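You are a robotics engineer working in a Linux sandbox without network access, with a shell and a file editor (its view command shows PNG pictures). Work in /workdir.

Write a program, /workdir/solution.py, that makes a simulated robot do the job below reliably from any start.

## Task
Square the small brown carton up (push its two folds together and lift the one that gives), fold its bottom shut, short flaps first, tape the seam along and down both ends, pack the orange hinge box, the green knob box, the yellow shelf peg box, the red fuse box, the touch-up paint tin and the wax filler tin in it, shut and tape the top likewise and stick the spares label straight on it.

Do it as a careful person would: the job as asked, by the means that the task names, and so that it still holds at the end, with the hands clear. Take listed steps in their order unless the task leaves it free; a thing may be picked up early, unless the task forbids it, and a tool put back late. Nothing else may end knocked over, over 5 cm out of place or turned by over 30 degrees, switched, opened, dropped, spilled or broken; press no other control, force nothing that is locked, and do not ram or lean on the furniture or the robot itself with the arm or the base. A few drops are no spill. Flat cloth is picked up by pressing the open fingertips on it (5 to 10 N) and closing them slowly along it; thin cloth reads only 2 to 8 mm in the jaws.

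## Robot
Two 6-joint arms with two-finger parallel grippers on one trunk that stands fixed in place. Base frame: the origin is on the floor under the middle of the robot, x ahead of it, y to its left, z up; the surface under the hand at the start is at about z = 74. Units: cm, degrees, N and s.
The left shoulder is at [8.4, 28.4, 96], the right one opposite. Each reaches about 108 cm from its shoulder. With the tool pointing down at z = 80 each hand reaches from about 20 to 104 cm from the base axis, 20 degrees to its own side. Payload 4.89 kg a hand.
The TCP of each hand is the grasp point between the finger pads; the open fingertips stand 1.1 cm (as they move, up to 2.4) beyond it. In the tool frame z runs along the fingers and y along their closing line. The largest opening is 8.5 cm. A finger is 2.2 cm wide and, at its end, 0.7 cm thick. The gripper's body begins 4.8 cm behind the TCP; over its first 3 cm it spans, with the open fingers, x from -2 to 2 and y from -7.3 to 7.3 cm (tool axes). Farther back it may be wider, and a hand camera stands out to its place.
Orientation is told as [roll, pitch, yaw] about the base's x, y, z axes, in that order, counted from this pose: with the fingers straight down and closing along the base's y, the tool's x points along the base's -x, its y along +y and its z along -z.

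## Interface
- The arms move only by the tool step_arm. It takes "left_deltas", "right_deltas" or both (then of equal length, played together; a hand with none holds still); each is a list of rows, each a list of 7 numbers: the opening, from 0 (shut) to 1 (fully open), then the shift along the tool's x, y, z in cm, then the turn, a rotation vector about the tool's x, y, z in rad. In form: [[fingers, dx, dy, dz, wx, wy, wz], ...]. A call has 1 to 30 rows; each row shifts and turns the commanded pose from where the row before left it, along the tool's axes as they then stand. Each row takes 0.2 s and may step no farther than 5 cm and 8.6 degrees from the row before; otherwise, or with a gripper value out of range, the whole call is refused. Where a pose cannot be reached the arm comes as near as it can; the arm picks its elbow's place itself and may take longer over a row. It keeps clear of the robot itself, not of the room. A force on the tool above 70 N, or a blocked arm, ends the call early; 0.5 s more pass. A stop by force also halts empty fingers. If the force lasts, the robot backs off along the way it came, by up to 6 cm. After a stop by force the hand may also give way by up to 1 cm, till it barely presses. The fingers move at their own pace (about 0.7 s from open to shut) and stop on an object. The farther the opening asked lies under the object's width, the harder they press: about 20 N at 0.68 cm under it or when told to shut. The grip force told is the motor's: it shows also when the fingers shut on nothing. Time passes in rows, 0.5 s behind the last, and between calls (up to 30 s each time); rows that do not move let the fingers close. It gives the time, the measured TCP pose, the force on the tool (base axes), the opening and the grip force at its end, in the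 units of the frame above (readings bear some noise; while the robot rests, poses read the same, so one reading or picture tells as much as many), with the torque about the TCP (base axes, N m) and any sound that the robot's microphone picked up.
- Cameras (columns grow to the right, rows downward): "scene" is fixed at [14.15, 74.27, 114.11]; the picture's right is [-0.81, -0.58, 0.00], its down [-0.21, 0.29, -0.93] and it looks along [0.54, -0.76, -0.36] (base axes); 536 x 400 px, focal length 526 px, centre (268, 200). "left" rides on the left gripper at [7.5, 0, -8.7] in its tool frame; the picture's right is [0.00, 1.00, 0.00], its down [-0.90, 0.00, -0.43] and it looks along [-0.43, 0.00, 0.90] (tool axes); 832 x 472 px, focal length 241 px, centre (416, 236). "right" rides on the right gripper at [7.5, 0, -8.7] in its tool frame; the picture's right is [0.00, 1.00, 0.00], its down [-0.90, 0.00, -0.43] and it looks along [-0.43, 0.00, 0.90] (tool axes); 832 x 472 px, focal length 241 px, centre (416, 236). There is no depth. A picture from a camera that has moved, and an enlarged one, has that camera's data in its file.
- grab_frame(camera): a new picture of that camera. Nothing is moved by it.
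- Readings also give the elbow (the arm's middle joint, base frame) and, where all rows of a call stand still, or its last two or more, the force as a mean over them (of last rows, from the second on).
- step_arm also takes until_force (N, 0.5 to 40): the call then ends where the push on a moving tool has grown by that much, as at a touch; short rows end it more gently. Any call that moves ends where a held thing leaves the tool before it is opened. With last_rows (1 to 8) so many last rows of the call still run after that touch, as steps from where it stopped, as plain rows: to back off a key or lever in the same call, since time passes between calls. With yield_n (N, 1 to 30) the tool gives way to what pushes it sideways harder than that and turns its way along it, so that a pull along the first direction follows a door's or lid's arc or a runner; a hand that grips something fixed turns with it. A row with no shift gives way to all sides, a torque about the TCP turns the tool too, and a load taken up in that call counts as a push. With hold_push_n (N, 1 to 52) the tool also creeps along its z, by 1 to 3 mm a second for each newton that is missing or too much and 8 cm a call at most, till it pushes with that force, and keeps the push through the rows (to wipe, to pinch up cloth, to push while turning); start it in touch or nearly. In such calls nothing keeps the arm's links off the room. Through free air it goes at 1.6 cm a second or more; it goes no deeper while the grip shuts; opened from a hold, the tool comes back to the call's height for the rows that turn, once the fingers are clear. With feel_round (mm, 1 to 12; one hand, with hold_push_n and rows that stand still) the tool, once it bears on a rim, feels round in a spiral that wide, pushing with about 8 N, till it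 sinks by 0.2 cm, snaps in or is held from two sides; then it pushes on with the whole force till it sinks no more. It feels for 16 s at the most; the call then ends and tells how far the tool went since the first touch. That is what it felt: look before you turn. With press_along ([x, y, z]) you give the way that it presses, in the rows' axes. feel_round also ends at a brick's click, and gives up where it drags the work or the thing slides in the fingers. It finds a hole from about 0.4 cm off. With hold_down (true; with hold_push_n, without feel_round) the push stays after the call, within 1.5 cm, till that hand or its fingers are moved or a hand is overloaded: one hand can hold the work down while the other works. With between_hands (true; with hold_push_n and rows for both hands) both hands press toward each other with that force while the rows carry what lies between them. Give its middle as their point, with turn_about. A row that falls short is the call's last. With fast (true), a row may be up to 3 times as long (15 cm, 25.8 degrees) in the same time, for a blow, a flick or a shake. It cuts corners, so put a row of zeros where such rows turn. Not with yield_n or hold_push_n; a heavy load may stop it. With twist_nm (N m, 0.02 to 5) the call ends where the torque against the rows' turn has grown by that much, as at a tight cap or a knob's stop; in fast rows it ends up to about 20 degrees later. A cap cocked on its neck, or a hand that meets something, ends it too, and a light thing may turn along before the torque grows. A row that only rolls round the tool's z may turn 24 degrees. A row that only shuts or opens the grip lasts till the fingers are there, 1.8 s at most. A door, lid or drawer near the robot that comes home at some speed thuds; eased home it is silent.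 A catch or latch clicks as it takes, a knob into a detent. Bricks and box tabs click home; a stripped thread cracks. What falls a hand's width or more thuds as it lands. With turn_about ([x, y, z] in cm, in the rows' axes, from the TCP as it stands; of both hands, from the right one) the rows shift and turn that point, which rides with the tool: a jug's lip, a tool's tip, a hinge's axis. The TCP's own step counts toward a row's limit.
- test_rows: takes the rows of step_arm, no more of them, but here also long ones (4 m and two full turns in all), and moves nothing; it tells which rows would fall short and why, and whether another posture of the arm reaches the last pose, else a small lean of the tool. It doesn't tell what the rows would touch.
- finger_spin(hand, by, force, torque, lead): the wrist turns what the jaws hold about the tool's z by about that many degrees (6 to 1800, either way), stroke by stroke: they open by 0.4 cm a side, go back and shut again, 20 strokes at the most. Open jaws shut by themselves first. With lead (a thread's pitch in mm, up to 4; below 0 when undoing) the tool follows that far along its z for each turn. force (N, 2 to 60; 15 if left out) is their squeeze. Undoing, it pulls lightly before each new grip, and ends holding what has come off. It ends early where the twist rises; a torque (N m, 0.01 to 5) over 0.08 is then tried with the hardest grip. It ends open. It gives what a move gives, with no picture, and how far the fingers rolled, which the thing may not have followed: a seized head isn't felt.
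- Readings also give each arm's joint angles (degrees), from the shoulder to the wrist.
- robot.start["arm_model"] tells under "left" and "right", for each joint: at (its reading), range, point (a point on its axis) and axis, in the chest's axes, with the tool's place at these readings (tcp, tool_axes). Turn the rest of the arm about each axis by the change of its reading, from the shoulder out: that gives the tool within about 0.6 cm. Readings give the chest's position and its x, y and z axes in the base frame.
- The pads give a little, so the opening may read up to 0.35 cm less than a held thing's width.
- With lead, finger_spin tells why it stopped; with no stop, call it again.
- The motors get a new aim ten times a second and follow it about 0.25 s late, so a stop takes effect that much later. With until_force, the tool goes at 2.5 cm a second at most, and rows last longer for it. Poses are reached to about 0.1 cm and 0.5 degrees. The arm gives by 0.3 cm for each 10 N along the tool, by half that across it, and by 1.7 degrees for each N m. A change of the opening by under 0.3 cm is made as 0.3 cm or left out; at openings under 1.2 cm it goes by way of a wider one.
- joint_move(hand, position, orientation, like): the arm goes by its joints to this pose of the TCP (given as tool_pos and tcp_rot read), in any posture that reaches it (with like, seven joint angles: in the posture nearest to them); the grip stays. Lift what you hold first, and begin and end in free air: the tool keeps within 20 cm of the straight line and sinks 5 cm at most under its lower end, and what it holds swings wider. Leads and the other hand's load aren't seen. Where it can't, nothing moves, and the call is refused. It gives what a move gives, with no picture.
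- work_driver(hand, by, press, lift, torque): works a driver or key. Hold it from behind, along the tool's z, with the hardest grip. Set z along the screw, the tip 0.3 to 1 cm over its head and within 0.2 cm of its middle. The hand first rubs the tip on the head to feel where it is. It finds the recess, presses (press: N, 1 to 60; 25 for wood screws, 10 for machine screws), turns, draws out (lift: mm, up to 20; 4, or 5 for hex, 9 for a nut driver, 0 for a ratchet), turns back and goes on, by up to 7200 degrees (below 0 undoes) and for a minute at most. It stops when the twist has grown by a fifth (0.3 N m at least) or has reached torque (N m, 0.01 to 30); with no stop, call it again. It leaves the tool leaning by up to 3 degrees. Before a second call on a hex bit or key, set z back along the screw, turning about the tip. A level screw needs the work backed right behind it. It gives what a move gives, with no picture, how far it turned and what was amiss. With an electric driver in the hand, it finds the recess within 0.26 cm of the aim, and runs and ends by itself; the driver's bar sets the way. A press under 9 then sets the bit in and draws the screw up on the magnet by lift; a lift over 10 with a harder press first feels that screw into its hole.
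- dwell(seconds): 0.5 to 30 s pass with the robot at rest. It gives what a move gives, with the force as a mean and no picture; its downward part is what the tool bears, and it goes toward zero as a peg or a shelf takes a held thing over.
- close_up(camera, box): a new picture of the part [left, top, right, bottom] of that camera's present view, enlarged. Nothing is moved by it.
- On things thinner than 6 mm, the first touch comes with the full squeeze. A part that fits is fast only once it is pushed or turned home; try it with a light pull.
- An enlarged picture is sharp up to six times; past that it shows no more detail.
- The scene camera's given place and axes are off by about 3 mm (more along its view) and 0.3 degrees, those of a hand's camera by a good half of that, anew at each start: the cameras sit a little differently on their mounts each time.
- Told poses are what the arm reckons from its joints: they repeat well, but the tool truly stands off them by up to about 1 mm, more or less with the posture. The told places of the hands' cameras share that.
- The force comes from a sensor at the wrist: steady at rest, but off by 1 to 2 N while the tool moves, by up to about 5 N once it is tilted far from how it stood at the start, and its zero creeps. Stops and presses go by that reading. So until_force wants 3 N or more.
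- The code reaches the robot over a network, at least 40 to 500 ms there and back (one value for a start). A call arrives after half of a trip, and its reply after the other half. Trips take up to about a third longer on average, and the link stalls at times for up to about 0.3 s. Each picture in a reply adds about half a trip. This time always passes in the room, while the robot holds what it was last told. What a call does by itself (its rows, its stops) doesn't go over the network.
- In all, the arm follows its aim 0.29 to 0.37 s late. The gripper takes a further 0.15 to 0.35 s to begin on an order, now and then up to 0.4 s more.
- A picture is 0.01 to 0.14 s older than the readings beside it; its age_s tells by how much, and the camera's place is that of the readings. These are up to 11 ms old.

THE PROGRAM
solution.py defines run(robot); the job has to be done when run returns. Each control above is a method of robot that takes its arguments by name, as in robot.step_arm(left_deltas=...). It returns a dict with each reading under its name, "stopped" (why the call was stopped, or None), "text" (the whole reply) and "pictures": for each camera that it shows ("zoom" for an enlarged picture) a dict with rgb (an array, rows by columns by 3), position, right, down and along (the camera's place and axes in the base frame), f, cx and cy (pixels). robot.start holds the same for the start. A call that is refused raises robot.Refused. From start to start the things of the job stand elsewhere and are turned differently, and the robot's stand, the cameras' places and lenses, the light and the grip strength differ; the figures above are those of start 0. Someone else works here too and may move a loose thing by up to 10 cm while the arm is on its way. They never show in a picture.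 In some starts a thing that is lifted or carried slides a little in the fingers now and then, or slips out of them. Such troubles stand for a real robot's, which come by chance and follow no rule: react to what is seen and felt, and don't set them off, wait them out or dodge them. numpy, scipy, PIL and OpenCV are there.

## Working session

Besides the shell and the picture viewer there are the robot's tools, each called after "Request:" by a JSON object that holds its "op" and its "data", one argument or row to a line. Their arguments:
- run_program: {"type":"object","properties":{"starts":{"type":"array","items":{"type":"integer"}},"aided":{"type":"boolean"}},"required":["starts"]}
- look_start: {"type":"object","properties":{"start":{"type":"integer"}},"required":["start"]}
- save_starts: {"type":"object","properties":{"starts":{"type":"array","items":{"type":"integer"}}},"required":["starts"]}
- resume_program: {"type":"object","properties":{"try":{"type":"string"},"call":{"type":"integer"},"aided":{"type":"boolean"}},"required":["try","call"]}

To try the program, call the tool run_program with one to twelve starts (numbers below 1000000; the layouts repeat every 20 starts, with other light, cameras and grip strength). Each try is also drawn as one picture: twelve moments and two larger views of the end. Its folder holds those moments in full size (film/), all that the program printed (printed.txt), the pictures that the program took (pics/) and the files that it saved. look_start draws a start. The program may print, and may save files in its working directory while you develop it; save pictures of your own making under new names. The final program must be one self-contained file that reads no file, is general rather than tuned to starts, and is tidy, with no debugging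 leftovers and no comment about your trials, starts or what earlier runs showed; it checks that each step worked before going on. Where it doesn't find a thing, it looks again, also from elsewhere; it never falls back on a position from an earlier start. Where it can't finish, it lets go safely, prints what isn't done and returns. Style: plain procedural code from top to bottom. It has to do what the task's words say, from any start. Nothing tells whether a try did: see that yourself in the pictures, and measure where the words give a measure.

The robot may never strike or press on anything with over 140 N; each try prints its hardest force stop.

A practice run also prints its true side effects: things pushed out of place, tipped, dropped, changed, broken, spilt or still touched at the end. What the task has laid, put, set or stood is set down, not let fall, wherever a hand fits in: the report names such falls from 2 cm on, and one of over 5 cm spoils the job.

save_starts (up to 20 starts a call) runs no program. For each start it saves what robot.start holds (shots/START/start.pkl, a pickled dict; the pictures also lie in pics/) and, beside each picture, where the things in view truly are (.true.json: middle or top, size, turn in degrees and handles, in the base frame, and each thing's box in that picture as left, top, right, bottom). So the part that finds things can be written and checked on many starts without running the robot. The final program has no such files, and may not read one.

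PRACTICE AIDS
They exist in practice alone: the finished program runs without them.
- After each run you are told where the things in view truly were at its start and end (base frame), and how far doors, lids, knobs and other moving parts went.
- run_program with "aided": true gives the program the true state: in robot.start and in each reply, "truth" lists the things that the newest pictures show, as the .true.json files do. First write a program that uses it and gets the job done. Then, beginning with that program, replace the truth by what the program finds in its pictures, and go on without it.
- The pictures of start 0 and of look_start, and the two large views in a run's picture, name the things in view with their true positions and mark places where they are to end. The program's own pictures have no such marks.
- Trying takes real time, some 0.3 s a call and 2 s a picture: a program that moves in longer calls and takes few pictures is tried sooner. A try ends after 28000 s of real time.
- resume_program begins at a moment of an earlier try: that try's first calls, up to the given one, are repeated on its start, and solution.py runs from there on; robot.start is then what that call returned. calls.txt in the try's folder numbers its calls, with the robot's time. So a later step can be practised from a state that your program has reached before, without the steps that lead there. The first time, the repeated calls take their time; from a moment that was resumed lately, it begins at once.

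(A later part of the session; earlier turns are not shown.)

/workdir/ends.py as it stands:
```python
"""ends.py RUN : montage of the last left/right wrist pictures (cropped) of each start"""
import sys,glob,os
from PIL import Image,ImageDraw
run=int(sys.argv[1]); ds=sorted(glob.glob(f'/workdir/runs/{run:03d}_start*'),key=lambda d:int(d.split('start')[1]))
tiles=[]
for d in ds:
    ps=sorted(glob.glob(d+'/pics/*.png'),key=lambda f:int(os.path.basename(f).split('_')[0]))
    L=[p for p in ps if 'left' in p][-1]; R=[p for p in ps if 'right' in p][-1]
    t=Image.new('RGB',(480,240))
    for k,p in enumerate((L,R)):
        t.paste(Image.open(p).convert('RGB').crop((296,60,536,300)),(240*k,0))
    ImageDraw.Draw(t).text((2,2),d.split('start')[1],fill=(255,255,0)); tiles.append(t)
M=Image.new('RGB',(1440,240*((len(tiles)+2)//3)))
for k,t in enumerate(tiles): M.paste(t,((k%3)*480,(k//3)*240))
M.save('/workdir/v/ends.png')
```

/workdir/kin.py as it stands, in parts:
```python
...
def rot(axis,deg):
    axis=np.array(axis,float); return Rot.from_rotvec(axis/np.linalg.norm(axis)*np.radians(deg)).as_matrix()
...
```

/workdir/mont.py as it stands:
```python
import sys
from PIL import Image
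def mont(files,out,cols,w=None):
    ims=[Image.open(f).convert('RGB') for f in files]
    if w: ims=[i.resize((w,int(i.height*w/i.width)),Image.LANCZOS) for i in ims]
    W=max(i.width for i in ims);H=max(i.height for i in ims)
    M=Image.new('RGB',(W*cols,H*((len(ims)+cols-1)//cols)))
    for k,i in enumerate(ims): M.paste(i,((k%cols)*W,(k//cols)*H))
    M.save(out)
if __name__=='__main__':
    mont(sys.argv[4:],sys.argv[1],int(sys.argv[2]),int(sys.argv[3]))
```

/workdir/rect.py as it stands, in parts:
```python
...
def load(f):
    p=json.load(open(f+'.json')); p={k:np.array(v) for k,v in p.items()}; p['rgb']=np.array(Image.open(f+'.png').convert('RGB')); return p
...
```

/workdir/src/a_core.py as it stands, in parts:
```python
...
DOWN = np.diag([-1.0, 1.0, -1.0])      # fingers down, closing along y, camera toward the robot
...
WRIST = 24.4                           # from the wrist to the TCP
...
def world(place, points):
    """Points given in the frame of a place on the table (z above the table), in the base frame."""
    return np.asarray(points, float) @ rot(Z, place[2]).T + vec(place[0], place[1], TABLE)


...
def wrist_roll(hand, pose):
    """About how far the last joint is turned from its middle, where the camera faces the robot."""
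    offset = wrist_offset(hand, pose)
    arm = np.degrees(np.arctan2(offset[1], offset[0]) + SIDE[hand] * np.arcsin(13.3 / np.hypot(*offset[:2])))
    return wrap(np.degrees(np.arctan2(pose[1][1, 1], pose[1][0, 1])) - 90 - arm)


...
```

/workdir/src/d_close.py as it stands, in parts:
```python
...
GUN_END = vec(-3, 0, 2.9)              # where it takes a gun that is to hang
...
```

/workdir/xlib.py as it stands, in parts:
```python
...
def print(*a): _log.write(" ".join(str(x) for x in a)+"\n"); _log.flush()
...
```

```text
truly, at the start (base frame, cm): small brown carton middle [74.6, 11.3, 74.2], turned -93.0 degrees; orange hinge box middle [59.4, 34.6, 75.8], turned -135.0 degrees; small brown carton inside top [70.2, 11.5, 81.6], turned -93.0 degrees; green knob box middle [56.2, 51.4, 75.8], turned -60.0 degrees; yellow shelf peg box middle [80.4, 45.7, 75.3], turned -167.0 degrees; red fuse box middle [72.5, 28.2, 75.4], turned -29.0 degrees; touch-up paint tin middle [80.1, 58.2, 76.0], turned 41.0 degrees; wax filler tin middle [84.5, 36.1, 75.2], turned -127.0 degrees; spares label middle [74.6, -36.1, 81.5], turned -83.0 degrees; small brown carton back bottom flap middle [65.2, -2.8, 75.1], turned to 0.0 degrees (shut 90.0, open 0.0); small brown carton right bottom flap middle [65.4, -6.0, 74.4], turned to -0.0 degrees (shut 90.0, open 0.0); small brown carton back wall middle [73.9, -3.2, 75.1], turned to 178.0 degrees (shut 90.0, open 0.0); small brown carton front bottom flap middle [65.9, 11.7, 74.2], turned to 0.0 degrees (shut 90.0, open 0.0); blue tape gun middle [71.4, -19.8, 76.9], turned -14.0 degrees; small brown carton left bottom flap middle [66.5, 14.9, 74.8], turned to 0.0 degrees (shut 90.0, open 0.0); small brown carton back top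 flap middle [82.7, -3.6, 75.1], turned to 0.0 degrees (shut 90.0, open 0.0)
truly, at the end (base frame, cm): small brown carton middle [77.0, 3.8, 79.2], turned -90.0 degrees; spares label middle [66.1, 3.2, 84.5], turned 0.0 degrees; small brown carton right top flap middle [69.6, -3.2, 83.9], turned to 90.0 degrees (shut 90.0, open 0.0); small brown carton left top flap middle [69.6, 10.8, 83.9], turned to 90.0 degrees (shut 90.0, open 0.0); blue tape gun middle [71.4, -19.9, 76.9], turned -14.0 degrees; small brown carton right wall middle [69.6, -6.9, 79.2], turned to 89.7 degrees (shut 90.0, open 0.0); small brown carton left wall middle [69.6, 14.4, 79.2], turned to 89.7 degrees (shut 90.0, open 0.0); small brown carton back top flap middle [65.9, 3.7, 84.3], turned to 90.3 degrees (shut 90.0, open 0.0); label dispenser middle [76.0, -35.9, 77.7], turned -83.0 degrees; small brown carton front top flap middle [73.3, 3.8, 84.3], turned to 90.2 degrees (shut 90.0, open 0.0); small brown carton back wall middle [62.2, 3.8, 79.2], turned to 90.3 degrees (shut 90.0, open 0.0)
truly, parts that move: small brown carton back bottom flap turns from 90 (shut) to 0 (open) degrees: 0 at the start, 0 to 90.3 on the way, 90 at the end; small brown carton right bottom flap turns from 90 (shut) to 0 (open) degrees: -0 at the start, -0 to 156.1 on the way, 89.7 at the end; small brown carton back wall turns from 90 (shut) to 0 (open) degrees: 178 at the start, 45 to 178 on the way, 90.3 at the end; small brown carton front bottom flap turns from 90 (shut) to 0 (open) degrees: 0 at the start, 0 to 90.3 on the way, 90 at the end; small brown carton left bottom flap turns from 90 (shut) to 0 (open) degrees: 0 at the start, 0 to 171.2 on the way, 89.7 at the end; small brown carton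 back top flap turns from 90 (shut) to 0 (open) degrees: 0 at the start, 0 to 90.3 on the way, 90.3 at the end; small brown carton left wall turns from 90 (shut) to 0 (open) degrees: 2 at the start, 2 to 135 on the way, 89.7 at the end; small brown carton left top flap turns from 90 (shut) to 0 (open) degrees: 0 at the start, 0 to 153 on the way, 90 at the end
The carton is packed, taped and labelled.

start 98: the program ran to its end; ended at 1365 s after 655 calls; force stops 0; side effects: none; picture: runs/064_start98/film.png
truly, at the start (base frame, cm): small brown carton middle [71.0, 18.4, 74.2], turned -124.0 degrees; orange hinge box middle [67.4, 49.9, 75.8], turned -93.0 degrees; small brown carton inside top [67.3, 20.9, 81.6], turned -124.0 degrees; green knob box middle [75.5, 35.6, 75.8], turned -49.0 degrees; yellow shelf peg box middle [58.3, 48.6, 75.3], turned -100.0 degrees; red fuse box middle [66.2, 37.6, 75.4], turned 173.0 degrees; touch-up paint tin middle [86.3, 33.4, 76.0], turned 158.0 degrees; wax filler tin middle [55.3, 31.8, 75.2], turned 23.0 degrees; spares label middle [74.1, -30.7, 81.5], turned -111.0 degrees; small brown carton back wall middle [62.9, 6.4, 75.1], turned to 178.0 degrees (shut 90.0, open 0.0); small brown carton back bottom flap middle [55.6, 11.3, 75.1], turned to 0.0 degrees (shut 90.0, open 0.0); small brown carton back top flap middle [70.2, 1.5, 75.1], turned to 0.0 degrees (shut 90.0, open 0.0); blue tape gun middle [72.5, -16.8, 76.9], turned 3.0 degrees; small brown carton front bottom flap middle [63.7, 23.3, 74.2], turned to 0.0 degrees (shut 90.0, open 0.0); small brown carton front top flap middle [78.3, 13.5, 74.2], turned to 0.0 degrees (shut 90.0, open 0.0); small brown carton left wall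 middle [72.8, 21.1, 74.8], turned to 2.0 degrees (shut 90.0, open 0.0)
truly, at the end (base frame, cm): small brown carton middle [77.6, 6.8, 79.2], turned -90.0 degrees; spares label middle [67.1, 6.6, 84.5], turned 1.0 degrees; small brown carton left top flap middle [70.1, 13.9, 83.9], turned to 89.9 degrees (shut 90.0, open 0.0); small brown carton left wall middle [70.1, 17.6, 79.2], turned to 90.9 degrees (shut 90.0, open 0.0); small brown carton back top flap middle [66.4, 7.0, 84.3], turned to 90.3 degrees (shut 90.0, open 0.0); small brown carton right top flap middle [70.3, -0.1, 83.9], turned to 89.9 degrees (shut 90.0, open 0.0); blue tape gun middle [73.3, -17.1, 76.9], turned 3.0 degrees; small brown carton right wall middle [70.2, -3.8, 79.2], turned to 90.9 degrees (shut 90.0, open 0.0); label dispenser middle [75.5, -31.3, 77.7], turned -111.0 degrees; small brown carton front top flap middle [73.9, 6.8, 84.3], turned to 90.1 degrees (shut 90.0, open 0.0); small brown carton back wall middle [62.7, 7.0, 79.2], turned to 89.1 degrees (shut 90.0, open 0.0)
truly, parts that move: small brown carton back wall turns from 90 (shut) to 0 (open) degrees: 178 at the start, 45 to 178 on the way, 89.1 at the end; small brown carton back bottom flap turns from 90 (shut) to 0 (open) degrees: 0 at the start, 0 to 90.4 on the way, 90 at the end; small brown carton back top flap turns from 90 (shut) to 0 (open) degrees: 0 at the start, -0.2 to 90.3 on the way, 90.3 at the end; small brown carton front bottom flap turns from 90 (shut) to 0 (open) degrees: 0 at the start, 0 to 90.4 on the way, 90 at the end; small brown carton front top flap turns from 90 (shut) to 0 (open) degrees: 0 at the start, 0 to 90.3 on the way, 90.1 at the end; small brown carton left wall turns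 from 90 (shut) to 0 (open) degrees: 2 at the start, 2 to 135 on the way, 90.9 at the end; small brown carton left bottom flap turns from 90 (shut) to 0 (open) degrees: 0 at the start, 0 to 160.4 on the way, 89.7 at the end; small brown carton left top flap turns from 90 (shut) to 0 (open) degrees: 0 at the start, 0 to 153 on the way, 89.9 at the end
The carton is packed, taped and labelled.

start 99: the program ran to its end; ended at 1556 s after 878 calls; force stops 0; side effects: none; picture: runs/064_start99/film.png
truly, at the start (base frame, cm): small brown carton middle [69.7, 14.7, 74.2], turned -72.0 degrees; orange hinge box middle [59.9, 45.1, 75.8], turned -50.0 degrees; small brown carton inside top [65.4, 13.3, 81.6], turned -72.0 degrees; green knob box middle [79.2, 44.8, 75.8], turned 121.0 degrees; yellow shelf peg box middle [80.9, 32.7, 75.3], turned -172.0 degrees; red fuse box middle [70.7, 36.8, 75.4], turned 51.0 degrees; touch-up paint tin middle [85.0, 21.8, 76.0], turned -149.0 degrees; wax filler tin middle [62.0, 35.4, 75.2], turned -24.0 degrees; spares label middle [82.4, -34.4, 81.5], turned -111.0 degrees; small brown carton back bottom flap middle [65.8, -1.8, 75.1], turned to 0.0 degrees (shut 90.0, open 0.0); blue tape gun middle [72.9, -17.3, 76.9], turned 13.0 degrees; small brown carton back wall middle [74.1, 0.9, 75.1], turned to 178.0 degrees (shut 90.0, open 0.0); small brown carton front bottom flap middle [61.3, 12.0, 74.2], turned to 0.0 degrees (shut 90.0, open 0.0); small brown carton left bottom flap middle [60.7, 15.2, 74.8], turned to 0.0 degrees (shut 90.0, open 0.0); small brown carton back top flap middle [82.4, 3.6, 75.1], turned to 0.0 degrees (shut 90.0, open 0.0); small brown carton left wall middle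 [68.7, 17.8, 74.8], turned to 2.0 degrees (shut 90.0, open 0.0)
truly, at the end (base frame, cm): small brown carton middle [77.6, 3.0, 79.2], turned -90.0 degrees; spares label middle [66.7, 2.9, 84.5], turned 1.0 degrees; small brown carton right top flap middle [70.2, -3.9, 83.9], turned to 89.9 degrees (shut 90.0, open 0.0); small brown carton left top flap middle [70.1, 10.1, 83.9], turned to 89.9 degrees (shut 90.0, open 0.0); small brown carton right wall middle [70.1, -7.6, 79.2], turned to 90.5 degrees (shut 90.0, open 0.0); small brown carton left wall middle [70.1, 13.8, 79.2], turned to 90.5 degrees (shut 90.0, open 0.0); blue tape gun middle [73.1, -17.5, 76.9], turned 13.0 degrees; small brown carton back top flap middle [66.4, 3.2, 84.3], turned to 90.3 degrees (shut 90.0, open 0.0); small brown carton front top flap middle [73.9, 3.0, 84.3], turned to 90.2 degrees (shut 90.0, open 0.0); small brown carton back wall middle [62.7, 3.2, 79.2], turned to 89.5 degrees (shut 90.0, open 0.0); label dispenser middle [83.8, -34.9, 77.7], turned -111.0 degrees
truly, parts that move: small brown carton back bottom flap turns from 90 (shut) to 0 (open) degrees: 0 at the start, 0 to 90.3 on the way, 90 at the end; small brown carton back wall turns from 90 (shut) to 0 (open) degrees: 178 at the start, 45 to 178 on the way, 89.5 at the end; small brown carton front bottom flap turns from 90 (shut) to 0 (open) degrees: 0 at the start, 0 to 90.3 on the way, 90 at the end; small brown carton left bottom flap turns from 90 (shut) to 0 (open) degrees: 0 at the start, 0 to 162.9 on the way, 89.7 at the end; small brown carton back top flap turns from 90 (shut) to 0 (open) degrees: 0 at the start, 0 to 90.3 on the way, 90.3 at the end; small brown carton left wall turns from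 90 (shut) to 0 (open) degrees: 2 at the start, 2 to 135 on the way, 90.5 at the end; small brown carton left top flap turns from 90 (shut) to 0 (open) degrees: 0 at the start, 0 to 153 on the way, 89.9 at the end; small brown carton right top flap turns from 90 (shut) to 0 (open) degrees: -0 at the start, -0 to 156.3 on the way, 89.9 at the end
Trouble at the step 'tape the bottom': the tape gun slipped out of the fingers.
Trouble at the step 'tape the bottom': a hand did not get to its place (out of reach).
Trouble at the step 'tape the bottom': a hand did not get to its place (stopped in row 6 (right hand): the arm was blocked (forearm on something outside); the commanded pose is now the measured one).
Trouble at the step 'tape the bottom': a hand did not get to its place (stopped in row 3 (right hand): the arm was blocked; the commanded pose is now the measured one).
Trouble at the step 'tape the bottom': a hand did not get to its place (stopped in row 4 (right hand): the arm was blocked; the commanded pose is now the measured one).
Trouble at the step 'tape the bottom': a hand did not get to its place (out of reach).
Trouble at the step 'tape the bottom': the tape gun slipped out of the fingers.
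Trouble at the step 'pack it': the red fuse box slipped out of the fingers.
Trouble at the step 'pack it': the red fuse box slipped out of the fingers.
Trouble at the step 'pack it': the touch-up paint tin slipped out of the fingers.
The carton is packed, taped and labelled.

start 100: the program ran to its end; ended at 1330 s after 681 calls; force stops 0; side effects: none; picture: runs/064_start100/film.png
truly, at the start (base frame, cm): small brown carton middle [63.5, 0.2, 74.2], turned -90.0 degrees; orange hinge box middle [85.9, 25.4, 75.8], turned 108.0 degrees; small brown carton inside top [59.0, 0.2, 81.6], turned -90.0 degrees; green knob box middle [52.3, 38.0, 75.8], turned -6.0 degrees; yellow shelf peg box middle [60.7, 36.8, 75.3], turned -38.0 degrees; red fuse box middle [51.3, 24.7, 75.4], turned 171.0 degrees; touch-up paint tin middle [73.4, 24.5, 76.0], turned -132.0 degrees; wax filler tin middle [61.2, 15.6, 75.2], turned 25.0 degrees; spares label middle [69.2, -49.5, 81.5], turned -90.0 degrees; small brown carton back bottom flap middle [54.7, -14.3, 75.1], turned to 0.0 degrees (shut 90.0, open 0.0); small brown carton back wall middle [63.5, -14.3, 75.1], turned to 178.0 degrees (shut 90.0, open 0.0); small brown carton right bottom flap middle [55.1, -17.5, 74.4], turned to -0.0 degrees (shut 90.0, open 0.0); small brown carton right wall middle [63.5, -17.5, 74.4], turned to 2.0 degrees (shut 90.0, open 0.0); small brown carton back top flap middle [72.3, -14.3, 75.1], turned to 0.0 degrees (shut 90.0, open 0.0); small brown carton front bottom flap middle [54.7, 0.2, 74.2], turned to 0.0 degrees (shut 90.0, open 0.0); blue tape gun middle [66.3, -35.1, 76.9], turned 2.0 degrees
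truly, at the end (base frame, cm): small brown carton middle [72.8, -1.3, 79.2], turned -89.0 degrees; spares label middle [62.0, -1.7, 84.5], turned 2.0 degrees; small brown carton right top flap middle [65.6, -8.2, 83.9], turned to 90.0 degrees (shut 90.0, open 0.0); small brown carton right wall middle [65.6, -11.9, 79.2], turned to 91.7 degrees (shut 90.0, open 0.0); small brown carton back top flap middle [61.6, -1.1, 84.3], turned to 90.3 degrees (shut 90.0, open 0.0); small brown carton front top flap middle [69.1, -1.4, 84.3], turned to 90.2 degrees (shut 90.0, open 0.0); blue tape gun middle [66.7, -35.5, 76.9], turned 2.0 degrees; small brown carton left top flap middle [65.1, 5.8, 83.9], turned to 90.0 degrees (shut 90.0, open 0.0); small brown carton back wall middle [57.9, -1.2, 79.2], turned to 88.3 degrees (shut 90.0, open 0.0); small brown carton left wall middle [65.1, 9.5, 79.2], turned to 91.7 degrees (shut 90.0, open 0.0)
truly, parts that move: small brown carton back bottom flap turns from 90 (shut) to 0 (open) degrees: 0 at the start, 0 to 90.4 on the way, 90 at the end; small brown carton back wall turns from 90 (shut) to 0 (open) degrees: 178 at the start, 45 to 178 on the way, 88.3 at the end; small brown carton right bottom flap turns from 90 (shut) to 0 (open) degrees: -0 at the start, -0 to 162 on the way, 89.7 at the end; small brown carton right wall turns from 90 (shut) to 0 (open) degrees: 2 at the start, 2 to 135 on the way, 91.7 at the end; small brown carton back top flap turns from 90 (shut) to 0 (open) degrees: 0 at the start, -0.3 to 90.3 on the way, 90.3 at the end; small brown carton front bottom flap turns from 90 (shut) to 0 (open) degrees: 0 at the start, 0 to 90.3 on the way, 90 at the end; small brown carton left wall turns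 from 90 (shut) to 0 (open) degrees: 2 at the start, 2 to 135 on the way, 91.7 at the end; small brown carton left top flap turns from 90 (shut) to 0 (open) degrees: 0 at the start, 0 to 153 on the way, 90 at the end
The carton is packed, taped and labelled.

start 101: the program ran to its end; ended at 1250 s after 694 calls; force stops 0; side effects: none; picture: runs/064_start101/film.png
truly, at the start (base frame, cm): small brown carton middle [73.5, 0.2, 74.2], turned -90.0 degrees; orange hinge box middle [60.5, 30.3, 75.8], turned 127.0 degrees; small brown carton inside top [69.0, 0.2, 81.6], turned -90.0 degrees; green knob box middle [80.8, 37.0, 75.8], turned 162.0 degrees; yellow shelf peg box middle [89.8, 5.6, 75.3], turned 47.0 degrees; red fuse box middle [68.0, 19.1, 75.4], turned 166.0 degrees; touch-up paint tin middle [78.7, 17.1, 76.0], turned -12.0 degrees; wax filler tin middle [90.7, 35.9, 75.2], turned -136.0 degrees; spares label middle [79.2, -49.5, 81.5], turned -90.0 degrees; blue tape gun middle [76.3, -35.1, 76.9], turned 2.0 degrees; small brown carton back bottom flap middle [64.7, -14.3, 75.1], turned to 0.0 degrees (shut 90.0, open 0.0); small brown carton back wall middle [73.5, -14.3, 75.1], turned to 178.0 degrees (shut 90.0, open 0.0); small brown carton back top flap middle [82.3, -14.3, 75.1], turned to 0.0 degrees (shut 90.0, open 0.0); label dispenser middle [80.7, -49.5, 77.7], turned -90.0 degrees; small brown carton front bottom flap middle [64.7, 0.2, 74.2], turned to 0.0 degrees (shut 90.0, open 0.0); small brown carton left bottom flap middle [65.1, 3.5, 74.8], turned to 0.0 degrees (shut 90.0, open 0.0)
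truly, at the end (base frame, cm): small brown carton middle [79.6, 2.0, 79.2], turned -90.0 degrees; spares label middle [68.6, 1.9, 84.5], turned 0.0 degrees; small brown carton right top flap middle [72.3, -4.9, 83.9], turned to 90.0 degrees (shut 90.0, open 0.0); small brown carton left top flap middle [72.0, 9.1, 83.9], turned to 90.0 degrees (shut 90.0, open 0.0); small brown carton right wall middle [72.2, -8.6, 79.2], turned to 91.2 degrees (shut 90.0, open 0.0); small brown carton back top flap middle [68.4, 2.3, 84.3], turned to 90.3 degrees (shut 90.0, open 0.0); small brown carton left wall middle [72.1, 12.8, 79.2], turned to 91.2 degrees (shut 90.0, open 0.0); small brown carton front top flap middle [75.9, 2.0, 84.3], turned to 90.2 degrees (shut 90.0, open 0.0); blue tape gun middle [76.3, -35.4, 76.9], turned 2.0 degrees; small brown carton back wall middle [64.7, 2.2, 79.2], turned to 88.8 degrees (shut 90.0, open 0.0)
truly, parts that move: small brown carton back bottom flap turns from 90 (shut) to 0 (open) degrees: 0 at the start, 0 to 90.3 on the way, 90 at the end; small brown carton back wall turns from 90 (shut) to 0 (open) degrees: 178 at the start, 45 to 178 on the way, 88.8 at the end; small brown carton back top flap turns from 90 (shut) to 0 (open) degrees: 0 at the start, 0 to 90.3 on the way, 90.3 at the end; small brown carton front bottom flap turns from 90 (shut) to 0 (open) degrees: 0 at the start, 0 to 90.3 on the way, 90 at the end; small brown carton left bottom flap turns from 90 (shut) to 0 (open) degrees: 0 at the start, 0 to 162 on the way, 89.7 at the end; small brown carton left wall turns from 90 (shut) to 0 (open) degrees: 2 at the start, 2 to 135 on the way, 91.2 at the end; small brown carton left top flap turns from 90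 (shut) to 0 (open) degrees: 0 at the start, 0 to 153 on the way, 90 at the end; small brown carton right top flap turns from 90 (shut) to 0 (open) degrees: -0 at the start, -0 to 156.4 on the way, 90 at the end
Trouble at the step 'pack it': the wax filler tin slipped out of the fingers.
Trouble at the step 'tape the top': a hand did not get to its place (out of reach).
The carton is packed, taped and labelled.

start 102: the program ran to its end; ended at 1221 s after 670 calls; force stops 0; side effects: none; picture: runs/064_start102/film.png
truly, at the start (base frame, cm): small brown carton middle [71.9, 1.8, 74.2], turned -70.0 degrees; orange hinge box middle [89.6, 24.6, 75.8], turned -151.0 degrees; small brown carton inside top [67.7, 0.2, 81.6], turned -70.0 degrees; green knob box middle [75.4, 38.3, 75.8], turned 37.0 degrees; yellow shelf peg box middle [94.3, 7.1, 75.3], turned -16.0 degrees; red fuse box middle [76.7, 23.9, 75.4], turned 104.0 degrees; touch-up paint tin middle [86.2, 34.7, 76.0], turned 106.0 degrees; wax filler tin middle [98.0, 40.1, 75.2], turned -157.0 degrees; spares label middle [83.0, -45.9, 81.5], turned -104.0 degrees; small brown carton back bottom flap middle [68.7, -14.8, 75.1], turned to 0.0 degrees (shut 90.0, open 0.0); small brown carton back wall middle [76.9, -11.8, 75.1], turned to 178.0 degrees (shut 90.0, open 0.0); small brown carton front bottom flap middle [63.7, -1.3, 74.2], turned to 0.0 degrees (shut 90.0, open 0.0); blue tape gun middle [78.7, -28.9, 76.9], turned 5.0 degrees; small brown carton left bottom flap middle [62.9, 1.9, 74.8], turned to 0.0 degrees (shut 90.0, open 0.0); small brown carton left wall middle [70.8, 4.8, 74.8], turned to 2.0 degrees (shut 90.0, open 0.0); small brown carton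 back top flap middle [85.2, -8.8, 75.1], turned to 0.0 degrees (shut 90.0, open 0.0)
truly, at the end (base frame, cm): small brown carton middle [81.3, 3.0, 79.2], turned -90.0 degrees; spares label middle [70.4, 2.6, 84.5], turned 0.0 degrees; small brown carton right top flap middle [73.9, -4.0, 83.9], turned to 90.0 degrees (shut 90.0, open 0.0); small brown carton left top flap middle [73.9, 10.0, 83.9], turned to 90.0 degrees (shut 90.0, open 0.0); small brown carton right wall middle [73.9, -7.7, 79.2], turned to 89.8 degrees (shut 90.0, open 0.0); small brown carton back top flap middle [70.2, 3.0, 84.3], turned to 90.3 degrees (shut 90.0, open 0.0); small brown carton left wall middle [73.9, 13.7, 79.2], turned to 89.8 degrees (shut 90.0, open 0.0); blue tape gun middle [78.9, -29.0, 76.9], turned 6.0 degrees; small brown carton front top flap middle [77.6, 3.0, 84.3], turned to 90.2 degrees (shut 90.0, open 0.0); small brown carton back wall middle [66.5, 3.0, 79.2], turned to 90.2 degrees (shut 90.0, open 0.0)
truly, parts that move: small brown carton back bottom flap turns from 90 (shut) to 0 (open) degrees: 0 at the start, 0 to 90.3 on the way, 90 at the end; small brown carton back wall turns from 90 (shut) to 0 (open) degrees: 178 at the start, 45 to 178 on the way, 90.2 at the end; small brown carton front bottom flap turns from 90 (shut) to 0 (open) degrees: 0 at the start, 0 to 90.3 on the way, 90 at the end; small brown carton left bottom flap turns from 90 (shut) to 0 (open) degrees: 0 at the start, 0 to 170.3 on the way, 89.7 at the end; small brown carton left wall turns from 90 (shut) to 0 (open) degrees: 2 at the start, 2 to 135 on the way, 89.8 at the end; small brown carton back top flap turns from 90 (shut) to 0 (open) degrees: 0 at the start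, 0 to 90.3 on the way, 90.3 at the end; small brown carton left top flap turns from 90 (shut) to 0 (open) degrees: 0 at the start, 0 to 153 on the way, 90 at the end; small brown carton right top flap turns from 90 (shut) to 0 (open) degrees: -0 at the start, -0 to 156.3 on the way, 90 at the end
The carton is packed, taped and labelled.
```

```bash
cd /workdir && cp solution.py final_064.py && cp -r src src_064 && python3 ends.py 64 && cat runs/064_start99/calls.txt | sed -n '150,330p' | cut -c1-150 | head -5; ls runs/064_start99 runs/064_start99/pics | head -30
```

```text
150 281.4 s step_arm
151 282.8 s step_arm
152 284.7 s step_arm
153 284.9 s grab_frame
154 285.1 s grab_frame
runs/064_start99:
calls.txt
film
film.png
pics
printed.txt
solution.py

runs/064_start99/pics:
000_left.json
000_left.png
000_right.json
000_right.png
000_scene.json
000_scene.png
003_left.json
003_left.png
004_right.json
004_right.png
007_left.json
007_left.png
008_right.json
008_right.png
017_left.json
017_left.png
018_right.json
018_right.png
037_left.json
037_left.png
038_right.json
```

View /workdir/v/ends.png

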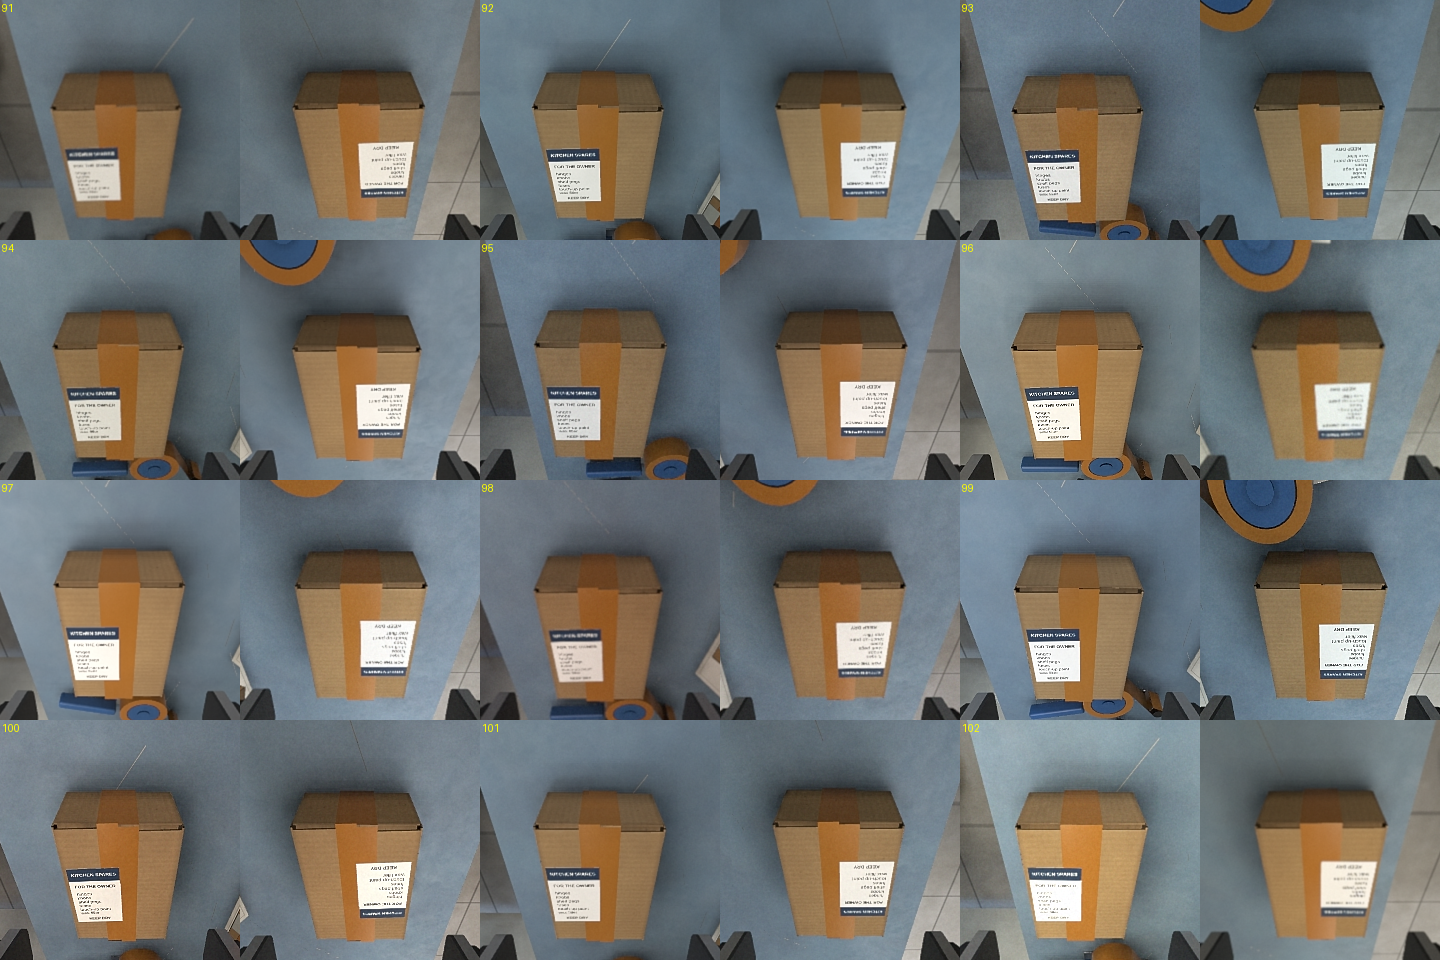

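```bash
cd /workdir && python3 - <<'EOF'
import json,glob,numpy as np
for f in sorted(glob.glob('runs/064_start99/pics/*.json'))[10:75]:
    j=json.load(open(f)); 
    print(f.split('/')[-1], np.round(j['position'],0), np.round(j['along'],2), np.round(j['right'],2))
EOF
sed -n '155,340p' runs/064_start99/calls.txt | awk '{printf "%s:%s%s ", $1,$2,($4=="step_arm"?"":"*")}'
```

```text
038_right.json [ 68.  -7. 114.] [ 0.    0.69 -0.73] [-1.  0. -0.]
052_left.json [ 70.  27. 120.] [ 0.   -0.69 -0.73] [1. 0. 0.]
053_right.json [ 70. -21. 120.] [ 0.    0.69 -0.73] [-1.  0. -0.]
068_left.json [ 70.  27. 120.] [ 0.   -0.69 -0.72] [ 1.  0. -0.]
069_right.json [ 70. -21. 120.] [ 0.    0.69 -0.73] [-1.  0.  0.]
085_left.json [ 70.  27. 120.] [ 0.   -0.69 -0.72] [1.   0.01 0.  ]
086_right.json [ 71. -21. 120.] [-0.    0.69 -0.72] [-1. -0.  0.]
090_right.json [ 53. -24.  95.] [ 0.84  0.19 -0.51] [-0.22  0.98  0.  ]
098_left.json [ 71.  27. 120.] [ 0.   -0.69 -0.73] [1. 0. 0.]
102_zoom.json [ 71.  27. 120.] [ 0.   -0.69 -0.73] [1. 0. 0.]
104_zoom.json [ 71.  27. 120.] [ 0.   -0.69 -0.73] [1. 0. 0.]
157_right.json [ 53. -24.  95.] [ 0.84  0.19 -0.51] [-0.22  0.98  0.  ]
162_left.json [ 71.  27. 120.] [-0.   -0.69 -0.73] [ 1. -0. -0.]
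163_right.json [ 71. -21. 120.] [ 0.    0.69 -0.73] [-1.  0. -0.]
173_left.json [ 70.  27. 117.] [-0.   -0.69 -0.72] [ 1. -0.  0.]
174_right.json [ 70. -21. 117.] [-0.    0.69 -0.73] [-1.  0.  0.]
184_left.json [ 70.  27. 117.] [ 0.   -0.69 -0.73] [ 1.  0. -0.]
185_right.json [ 70. -21. 117.] [ 0.    0.69 -0.72] [-1.  0.  0.]
197_left.json [ 70.  27. 120.] [-0.   -0.69 -0.73] [ 1. -0. -0.]
198_right.json [ 70. -20. 120.] [ 0.    0.69 -0.73] [-1.  0. -0.]
201_right.json [ 53. -24.  95.] [ 0.84  0.19 -0.5 ] [-0.22  0.98 -0.  ]
209_left.json [ 70.  27. 120.] [-0.01 -0.69 -0.73] [ 1. -0. -0.]
212_zoom.json [ 70.  27. 120.] [-0.01 -0.69 -0.73] [ 1. -0. -0.]
214_zoom.json [ 70.  27. 120.] [-0.01 -0.69 -0.73] [ 1. -0. -0.]
237_left.json [ 70.  27. 120.] [-0.   -0.69 -0.72] [ 1. -0.  0.]
238_right.json [ 70. -21. 120.] [ 0.    0.69 -0.73] [-1.   -0.   -0.01]
240_right.json [ 64. -20. 121.] [ 0.43  0.   -0.9 ] [-0.  1.  0.]
243_left.json [ 53.  30. 131.] [ 0.55 -0.01 -0.83] [ 0.    1.   -0.01]
244_right.json [ 53. -18. 131.] [ 0.56  0.   -0.83] [-0.01  1.   -0.  ]
246_right.json [ 65. -39. 121.] [ 0.43  0.   -0.9 ] [-0.01  1.    0.  ]
264_left.json [ 70.  27. 120.] [-0.   -0.69 -0.72] [ 1.  0. -0.]
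265_right.json [ 70. -20. 120.] [ 0.    0.69 -0.73] [-1.  0.  0.]
267_right.json [ 64. -39. 121.] [ 0.43  0.01 -0.9 ] [-0.  1.  0.]
270_left.json [ 53.  30. 132.] [ 0.55  0.   -0.84] [-0.01  1.   -0.  ]
271_right.json [ 53. -18. 132.] [ 0.55  0.   -0.84] [-0.  1.  0.]
273_right.json [ 67. -40. 121.] [ 0.43  0.   -0.9 ] [-0.  1.  0.]
275_left.json [ 53.  30. 132.] [ 0.55  0.   -0.84] [-0.  1. -0.]
276_right.json [ 53. -18. 132.] [ 0.55  0.   -0.83] [0. 1. 0.]
298_left.json [ 70.  27. 120.] [ 0.   -0.69 -0.73] [ 1.  0. -0.]
299_right.json [ 70. -21. 120.] [ 0.    0.69 -0.73] [-1.  0.  0.]
301_right.json [ 67. -40. 121.] [ 0.43  0.   -0.9 ] [-0.  1.  0.]
319_left.json [ 70.  27. 120.] [ 0.   -0.69 -0.72] [ 1.  0. -0.]
320_right.json [ 70. -21. 120.] [ 0.    0.69 -0.72] [-1. -0. -0.]
322_right.json [ 64. -20. 121.] [ 0.43  0.   -0.9 ] [-0.  1. -0.]
324_right.json [ 61. -10. 121.] [ 0.43 -0.   -0.9 ] [-0.  1. -0.]
337_right.json [ 61. -12. 121.] [ 0.43 -0.   -0.9 ] [ 0.  1. -0.]
339_right.json [ 59. -16. 121.] [ 0.43 -0.   -0.9 ] [ 0.  1. -0.]
354_right.json [ 64. -20. 121.] [ 0.43 -0.   -0.9 ] [ 0.  1. -0.]
361_left.json [ 70.  27. 120.] [ 0.   -0.69 -0.72] [ 1.  0. -0.]
364_zoom.json [ 70.  27. 120.] [ 0.   -0.69 -0.72] [ 1.  0. -0.]
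366_zoom.json [ 70.  27. 120.] [ 0.   -0.69 -0.72] [ 1.  0. -0.]
428_right.json [ 53. -24.  95.] [ 0.84  0.19 -0.51] [-0.22  0.97 -0.  ]
432_left.json [ 70.  30. 120.] [-0.   -0.69 -0.72] [ 1. -0. -0.]
433_right.json [ 70. -18. 120.] [-0.    0.69 -0.73] [-1. -0.  0.]
444_left.json [ 70.  27. 114.] [ 0.   -0.69 -0.72] [1. 0. 0.]
445_right.json [ 70. -21. 114.] [-0.    0.69 -0.72] [-1. -0.  0.]
455_left.json [ 70.  27. 117.] [-0.   -0.69 -0.72] [ 1.  0. -0.]
456_right.json [ 70. -21. 117.] [-0.    0.69 -0.73] [-1.  0.  0.]
459_right.json [ 71. -29. 125.] [-0.    0.69 -0.73] [-1.  0.  0.]
461_left.json [ 61.  32. 130.] [ 0.55 -0.   -0.83] [-0.  1. -0.]
464_left.json [51. 35. 91.] [ 0.77 -0.   -0.64] [ 0.  1. -0.]
470_right.json [ 71. -28. 125.] [-0.    0.69 -0.73] [-1.  0.  0.]
483_left.json [79. 43. 90.] [ 0.11 -0.77 -0.63] [ 0.99  0.15 -0.01]
489_right.json [ 71. -29. 125.] [-0.    0.69 -0.73] [-1.  0.  0.]
500_left.json [55. 51. 95.] [ 0.28 -0.33 -0.9 ] [ 0.76  0.64 -0.  ]
155:288.3 156:294.3 157:296.4 158:301.4 159:302.8 160:304.3 161:305.6 162:306.6 163:307.9 164:308.1* 165:308.4* 166:311.2 167:312.8 168:312.9* 169:314.4 170:317.4 171:319.1 172:320.9 173:322.6 174:324.2 175:324.4* 176:330.0 177:331.8 178:331.9* 179:333.6 180:333.7* 181:335.4 182:338.8 183:340.7 184:342.3 185:343.4 186:347.1 187:348.1 188:349.0 189:350.0 190:352.5 191:354.3 192:355.8 193:356.8 194:358.4 195:361.5 196:363.5 197:364.4 198:365.4 199:366.3 200:369.6 201:369.9* 202:370.2* 203:373.5 204:373.7* 205:377.3 206:377.4* 207:377.7* 208:380.2 209:380.4* 210:383.8 211:385.7 212:388.7 213:390.2 214:393.7 215:395.0 216:397.2 217:398.2 218:399.1 219:401.3 220:402.2 221:403.2 222:404.7 223:406.1 224:409.2 225:412.5 226:412.7* 227:412.9* 228:416.2 229:416.4* 230:419.9 231:420.1* 232:420.3* 233:422.8 234:423.0*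 235:425.8 236:425.9* 237:426.1* 238:429.1 239:431.0 240:434.0 241:435.7 242:439.2 243:440.8 244:442.5 245:443.6 246:444.7 247:445.8 248:447.2 249:448.3 250:449.2 251:450.2 252:451.1 253:452.1 254:453.1 255:454.0 256:454.9 257:458.1 258:458.3* 259:458.5* 260:461.8 261:462.0* 262:464.9 263:466.8 264:469.8 265:471.9 266:477.3 267:480.1 268:482.0 269:492.0 270:493.6 271:494.5 272:495.5 273:498.6 274:500.4 275:502.5 276:506.5 277:506.6* 278:506.9* 279:511.0 280:511.2* 281:513.0 282:513.1* 283:516.5 284:519.4 285:521.4 286:524.4 287:525.7 288:529.2 289:531.3 290:533.8 291:535.6 292:538.5 293:541.5 294:541.6* 295:542.8 296:542.9* 297:545.0 298:547.0 299:550.0 300:551.5 301:556.9 302:559.2 303:561.2 304:578.4 305:580.3 306:581.7 307:583.8 308:585.8 309:585.9* 310:588.5 311:591.4 312:593.0 313:594.7 314:596.5 315:597.4 316:597.5* 317:603.0 318:604.8 319:604.9* 320:606.0 321:606.1* 322:607.8 323:611.2 324:613.1 325:614.0 326:615.0 327:616.5 328:617.7 329:622.7 330:624.3 331:625.2 332:626.2 333:628.7 334:629.9 335:634.3 336:635.3 337:636.2 338:637.2 339:638.1 340:639.7 
```

```bash
cd /workdir && P=runs/064_start99/pics; python3 mont.py v/a.png 3 520 $P/238_right.png $P/244_right.png $P/246_right.png $P/267_right.png $P/271_right.png $P/273_right.png $P/276_right.png $P/301_right.png $P/322_right.png $P/324_right.png $P/337_right.png $P/339_right.png; ls runs/064_start99/film; head -3 runs/064_start99/calls.txt; sed -n '228,262p' runs/064_start99/calls.txt | tr '\n' ';'
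```

```text
00_0s.png
01_56s.png
02_97s.png
03_161s.png
04_257s.png
05_357s.png
06_547s.png
07_715s.png
08_881s.png
09_1085s.png
10_1267s.png
11_1556s.png
1 1.3 s step_arm
2 3.9 s step_arm
3 4.1 s grab_frame
228 416.2 s step_arm;229 416.4 s grab_frame;230 419.9 s step_arm;231 420.1 s grab_frame;232 420.3 s grab_frame;233 422.8 s step_arm;234 423.0 s grab_frame;235 425.8 s step_arm;236 425.9 s grab_frame;237 426.1 s grab_frame;238 429.1 s step_arm;239 431.0 s step_arm;240 434.0 s step_arm;241 435.7 s step_arm;242 439.2 s step_arm;243 440.8 s step_arm;244 442.5 s step_arm;245 443.6 s step_arm;246 444.7 s step_arm;247 445.8 s step_arm;248 447.2 s step_arm;249 448.3 s step_arm;250 449.2 s step_arm;251 450.2 s step_arm;252 451.1 s step_arm;253 452.1 s step_arm;254 453.1 s step_arm;255 454.0 s step_arm;256 454.9 s step_arm;257 458.1 s step_arm;258 458.3 s grab_frame;259 458.5 s grab_frame;260 461.8 s step_arm;261 462.0 s grab_frame;262 464.9 s step_arm;
```

View /workdir/v/a.png

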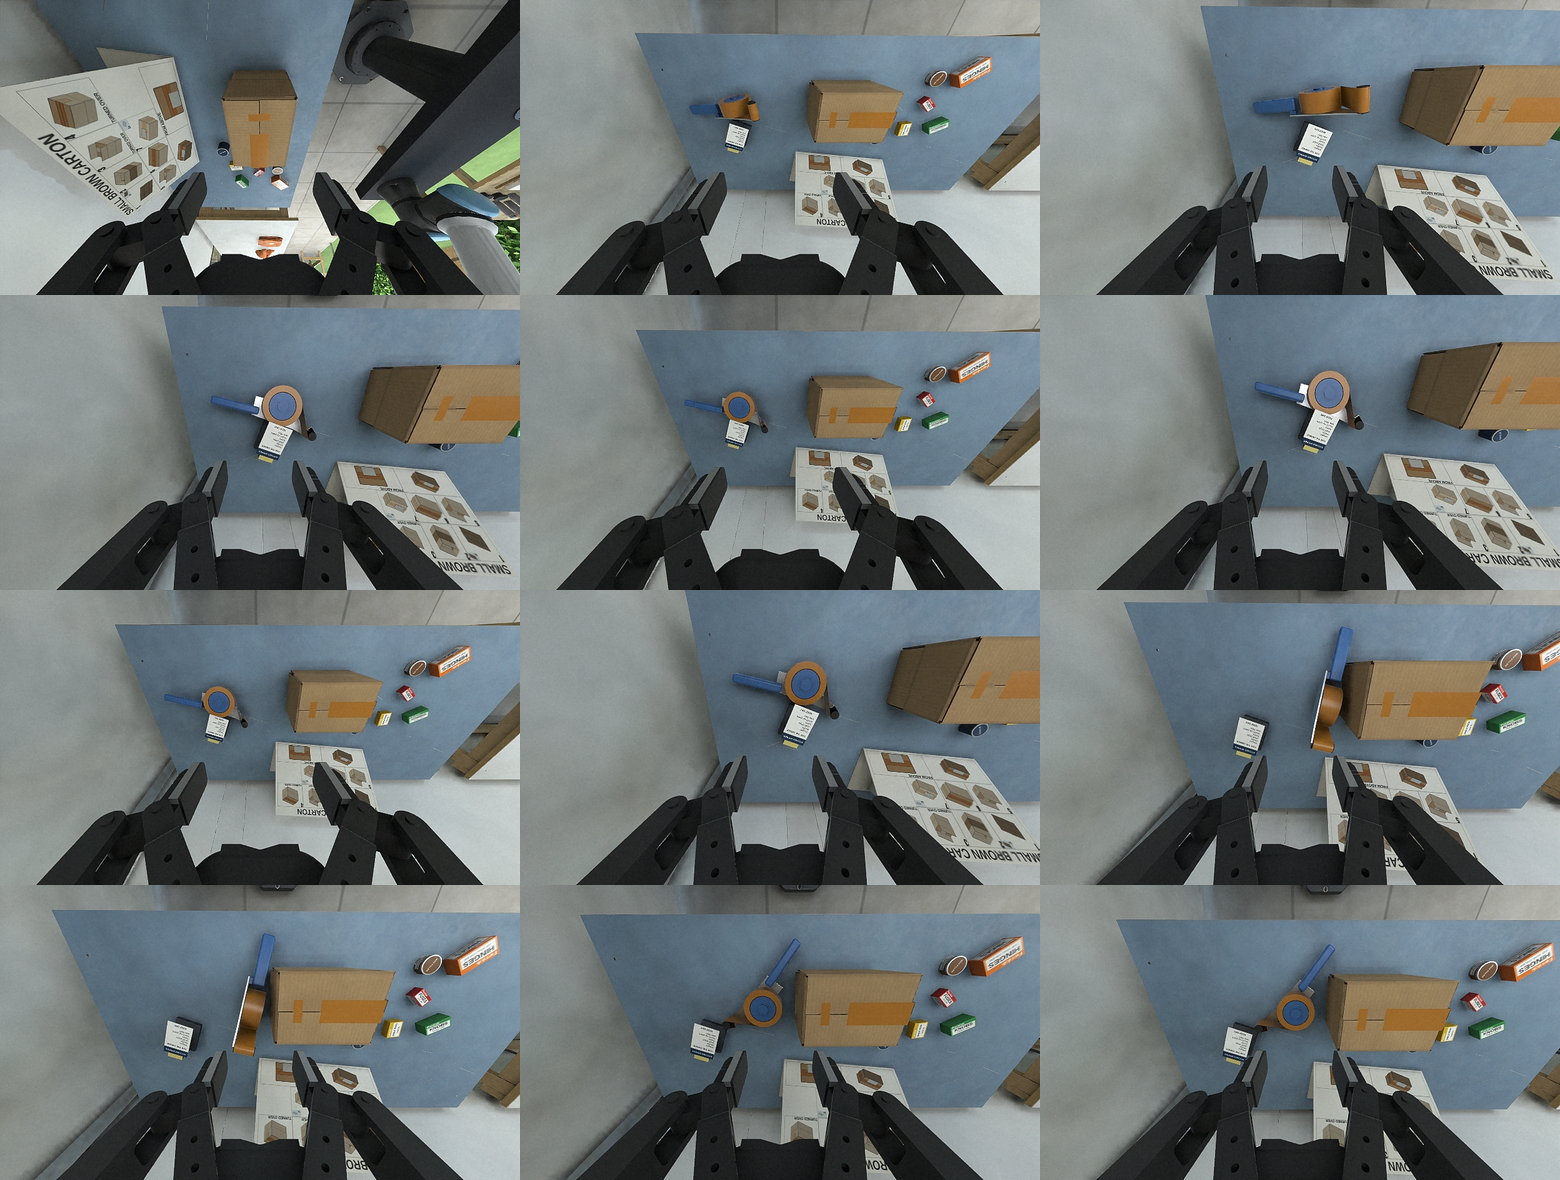

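```bash
cd /workdir && P=runs/064_start99/film; python3 mont.py v/a.png 2 700 $P/05_357s.png $P/06_547s.png; python3 - <<'EOF'
exec(open('/workdir/final_064.py').read())
import kin
for hd,gx,gy in ((75,72,-52),(85,72,-52)):
  for back in (10,30,-10):
    R=rot(Z,hd)@rot(Y,-back)@DOWN
    p=world((gx,gy,hd),GUN_END)
    print(hd,back,'wrist',(p-WRIST*R[:,2]).round(0),'roll',round(wrist_roll('right',(p,R))))
EOF
sed -n 1,60p kin.py
```

```text
75 10 wrist [ 70. -59. 101.] roll 103
75 30 wrist [ 68. -67.  98.] roll 109
75 -10 wrist [ 72. -51. 101.] roll 95
85 10 wrist [ 71. -59. 101.] roll 112
85 30 wrist [ 71. -67.  98.] roll 119
85 -10 wrist [ 72. -51. 101.] roll 105
import numpy as np,pickle
from scipy.spatial.transform import Rotation as Rot
np.set_printoptions(precision=1,suppress=True,linewidth=200)
D=pickle.load(open('/workdir/shots/0/start.pkl','rb')); M=D['arm_model']; CH=np.array([0,0,96.])
J=[0,1,3,4,5,6]
R0=np.diag([-1.,1,-1])
def ori(*r): return Rot.from_euler('xyz',r,degrees=True).as_matrix()@R0
def rot(axis,deg):
    axis=np.array(axis,float); return Rot.from_rotvec(axis/np.linalg.norm(axis)*np.radians(deg)).as_matrix()
X,Y,Z=np.eye(3); A=lambda *a: np.array(a,float)
def unit(v): return np.array(v,float)/np.linalg.norm(v)
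def axes(z,y):
    z=unit(z); y=unit(np.array(y,float)-z*(z@np.array(y,float))); return np.column_stack([np.cross(y,z),y,z])
def rod(a,t):
    K=np.array([[0,-a[2],a[1]],[a[2],0,-a[0]],[-a[1],a[0],0]]); return np.eye(3)+np.sin(t)*K+(1-np.cos(t))*K@K
def fk(h,q):
    m=M[h]; R=np.eye(3); t=CH.copy(); P=[];Ax=[]
    for k,j in enumerate(J):
        a=unit(m['axis'][j]); p=np.array(m['point'][j]); P.append(R@p+t); Ax.append(R@a)
        r=rod(a,np.radians(q[k]-m['at'][j])); t=R@(p-r@p)+t; R=R@r
    return R@np.array(m['tcp'])+t,R@np.array(m['tool_axes']).T,np.array(P),np.array(Ax)
def home(h): return np.array([M[h]['at'][j] for j in J])
LIM=np.array([M['left']['range'][j] for j in J])
def ik(h,p,R,q=None,it=60):
    q=home(h) if q is None else np.array(q,float)
    for i in range(it):
        a,Ra,P,Ax=fk(h,q); e=np.r_[p-a,20*Rot.from_matrix(R@Ra.T).as_rotvec()]
        if np.linalg.norm(e)<.01: break
        Jm=np.vstack([np.cross(Ax,a-P).T,20*Ax.T]); d=Jm.T@np.linalg.solve(Jm@Jm.T+.5*np.eye(6),e)
        d*=min(1,.3/np.abs(d).max()); q=q+np.degrees(d)
    return q,np.linalg.norm(e)
def track(h,poses,q=None):
    q=home(h) if q is None else q; out=[]
    for p,R in poses:
        a,Ra=fk(h,q)[:2]; dv=Rot.from_matrix(Ra.T@R).as_rotvec(); n=int(max(np.linalg.norm(dv)/.15,np.linalg.norm(p-a)/5))+1
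        for k in range(1,n+1): q,e=ik(h,a+(p-a)*k/n,Ra@Rot.from_rotvec(dv*k/n).as_matrix(),q,20)
        out.append((q,e))
    return out
def show(h,poses,q=None):
    for (p,R),(q,e) in zip(poses,track(h,poses,q)):
        P=fk(h,q)[2]
        print(p,'q',q,'ERR' if e>.1 else '','LIM' if ((q<LIM[:,0])|(q>LIM[:,1])).any() else '','elb',P[2],'w1',P[3],'w2',P[4])
    return q
```

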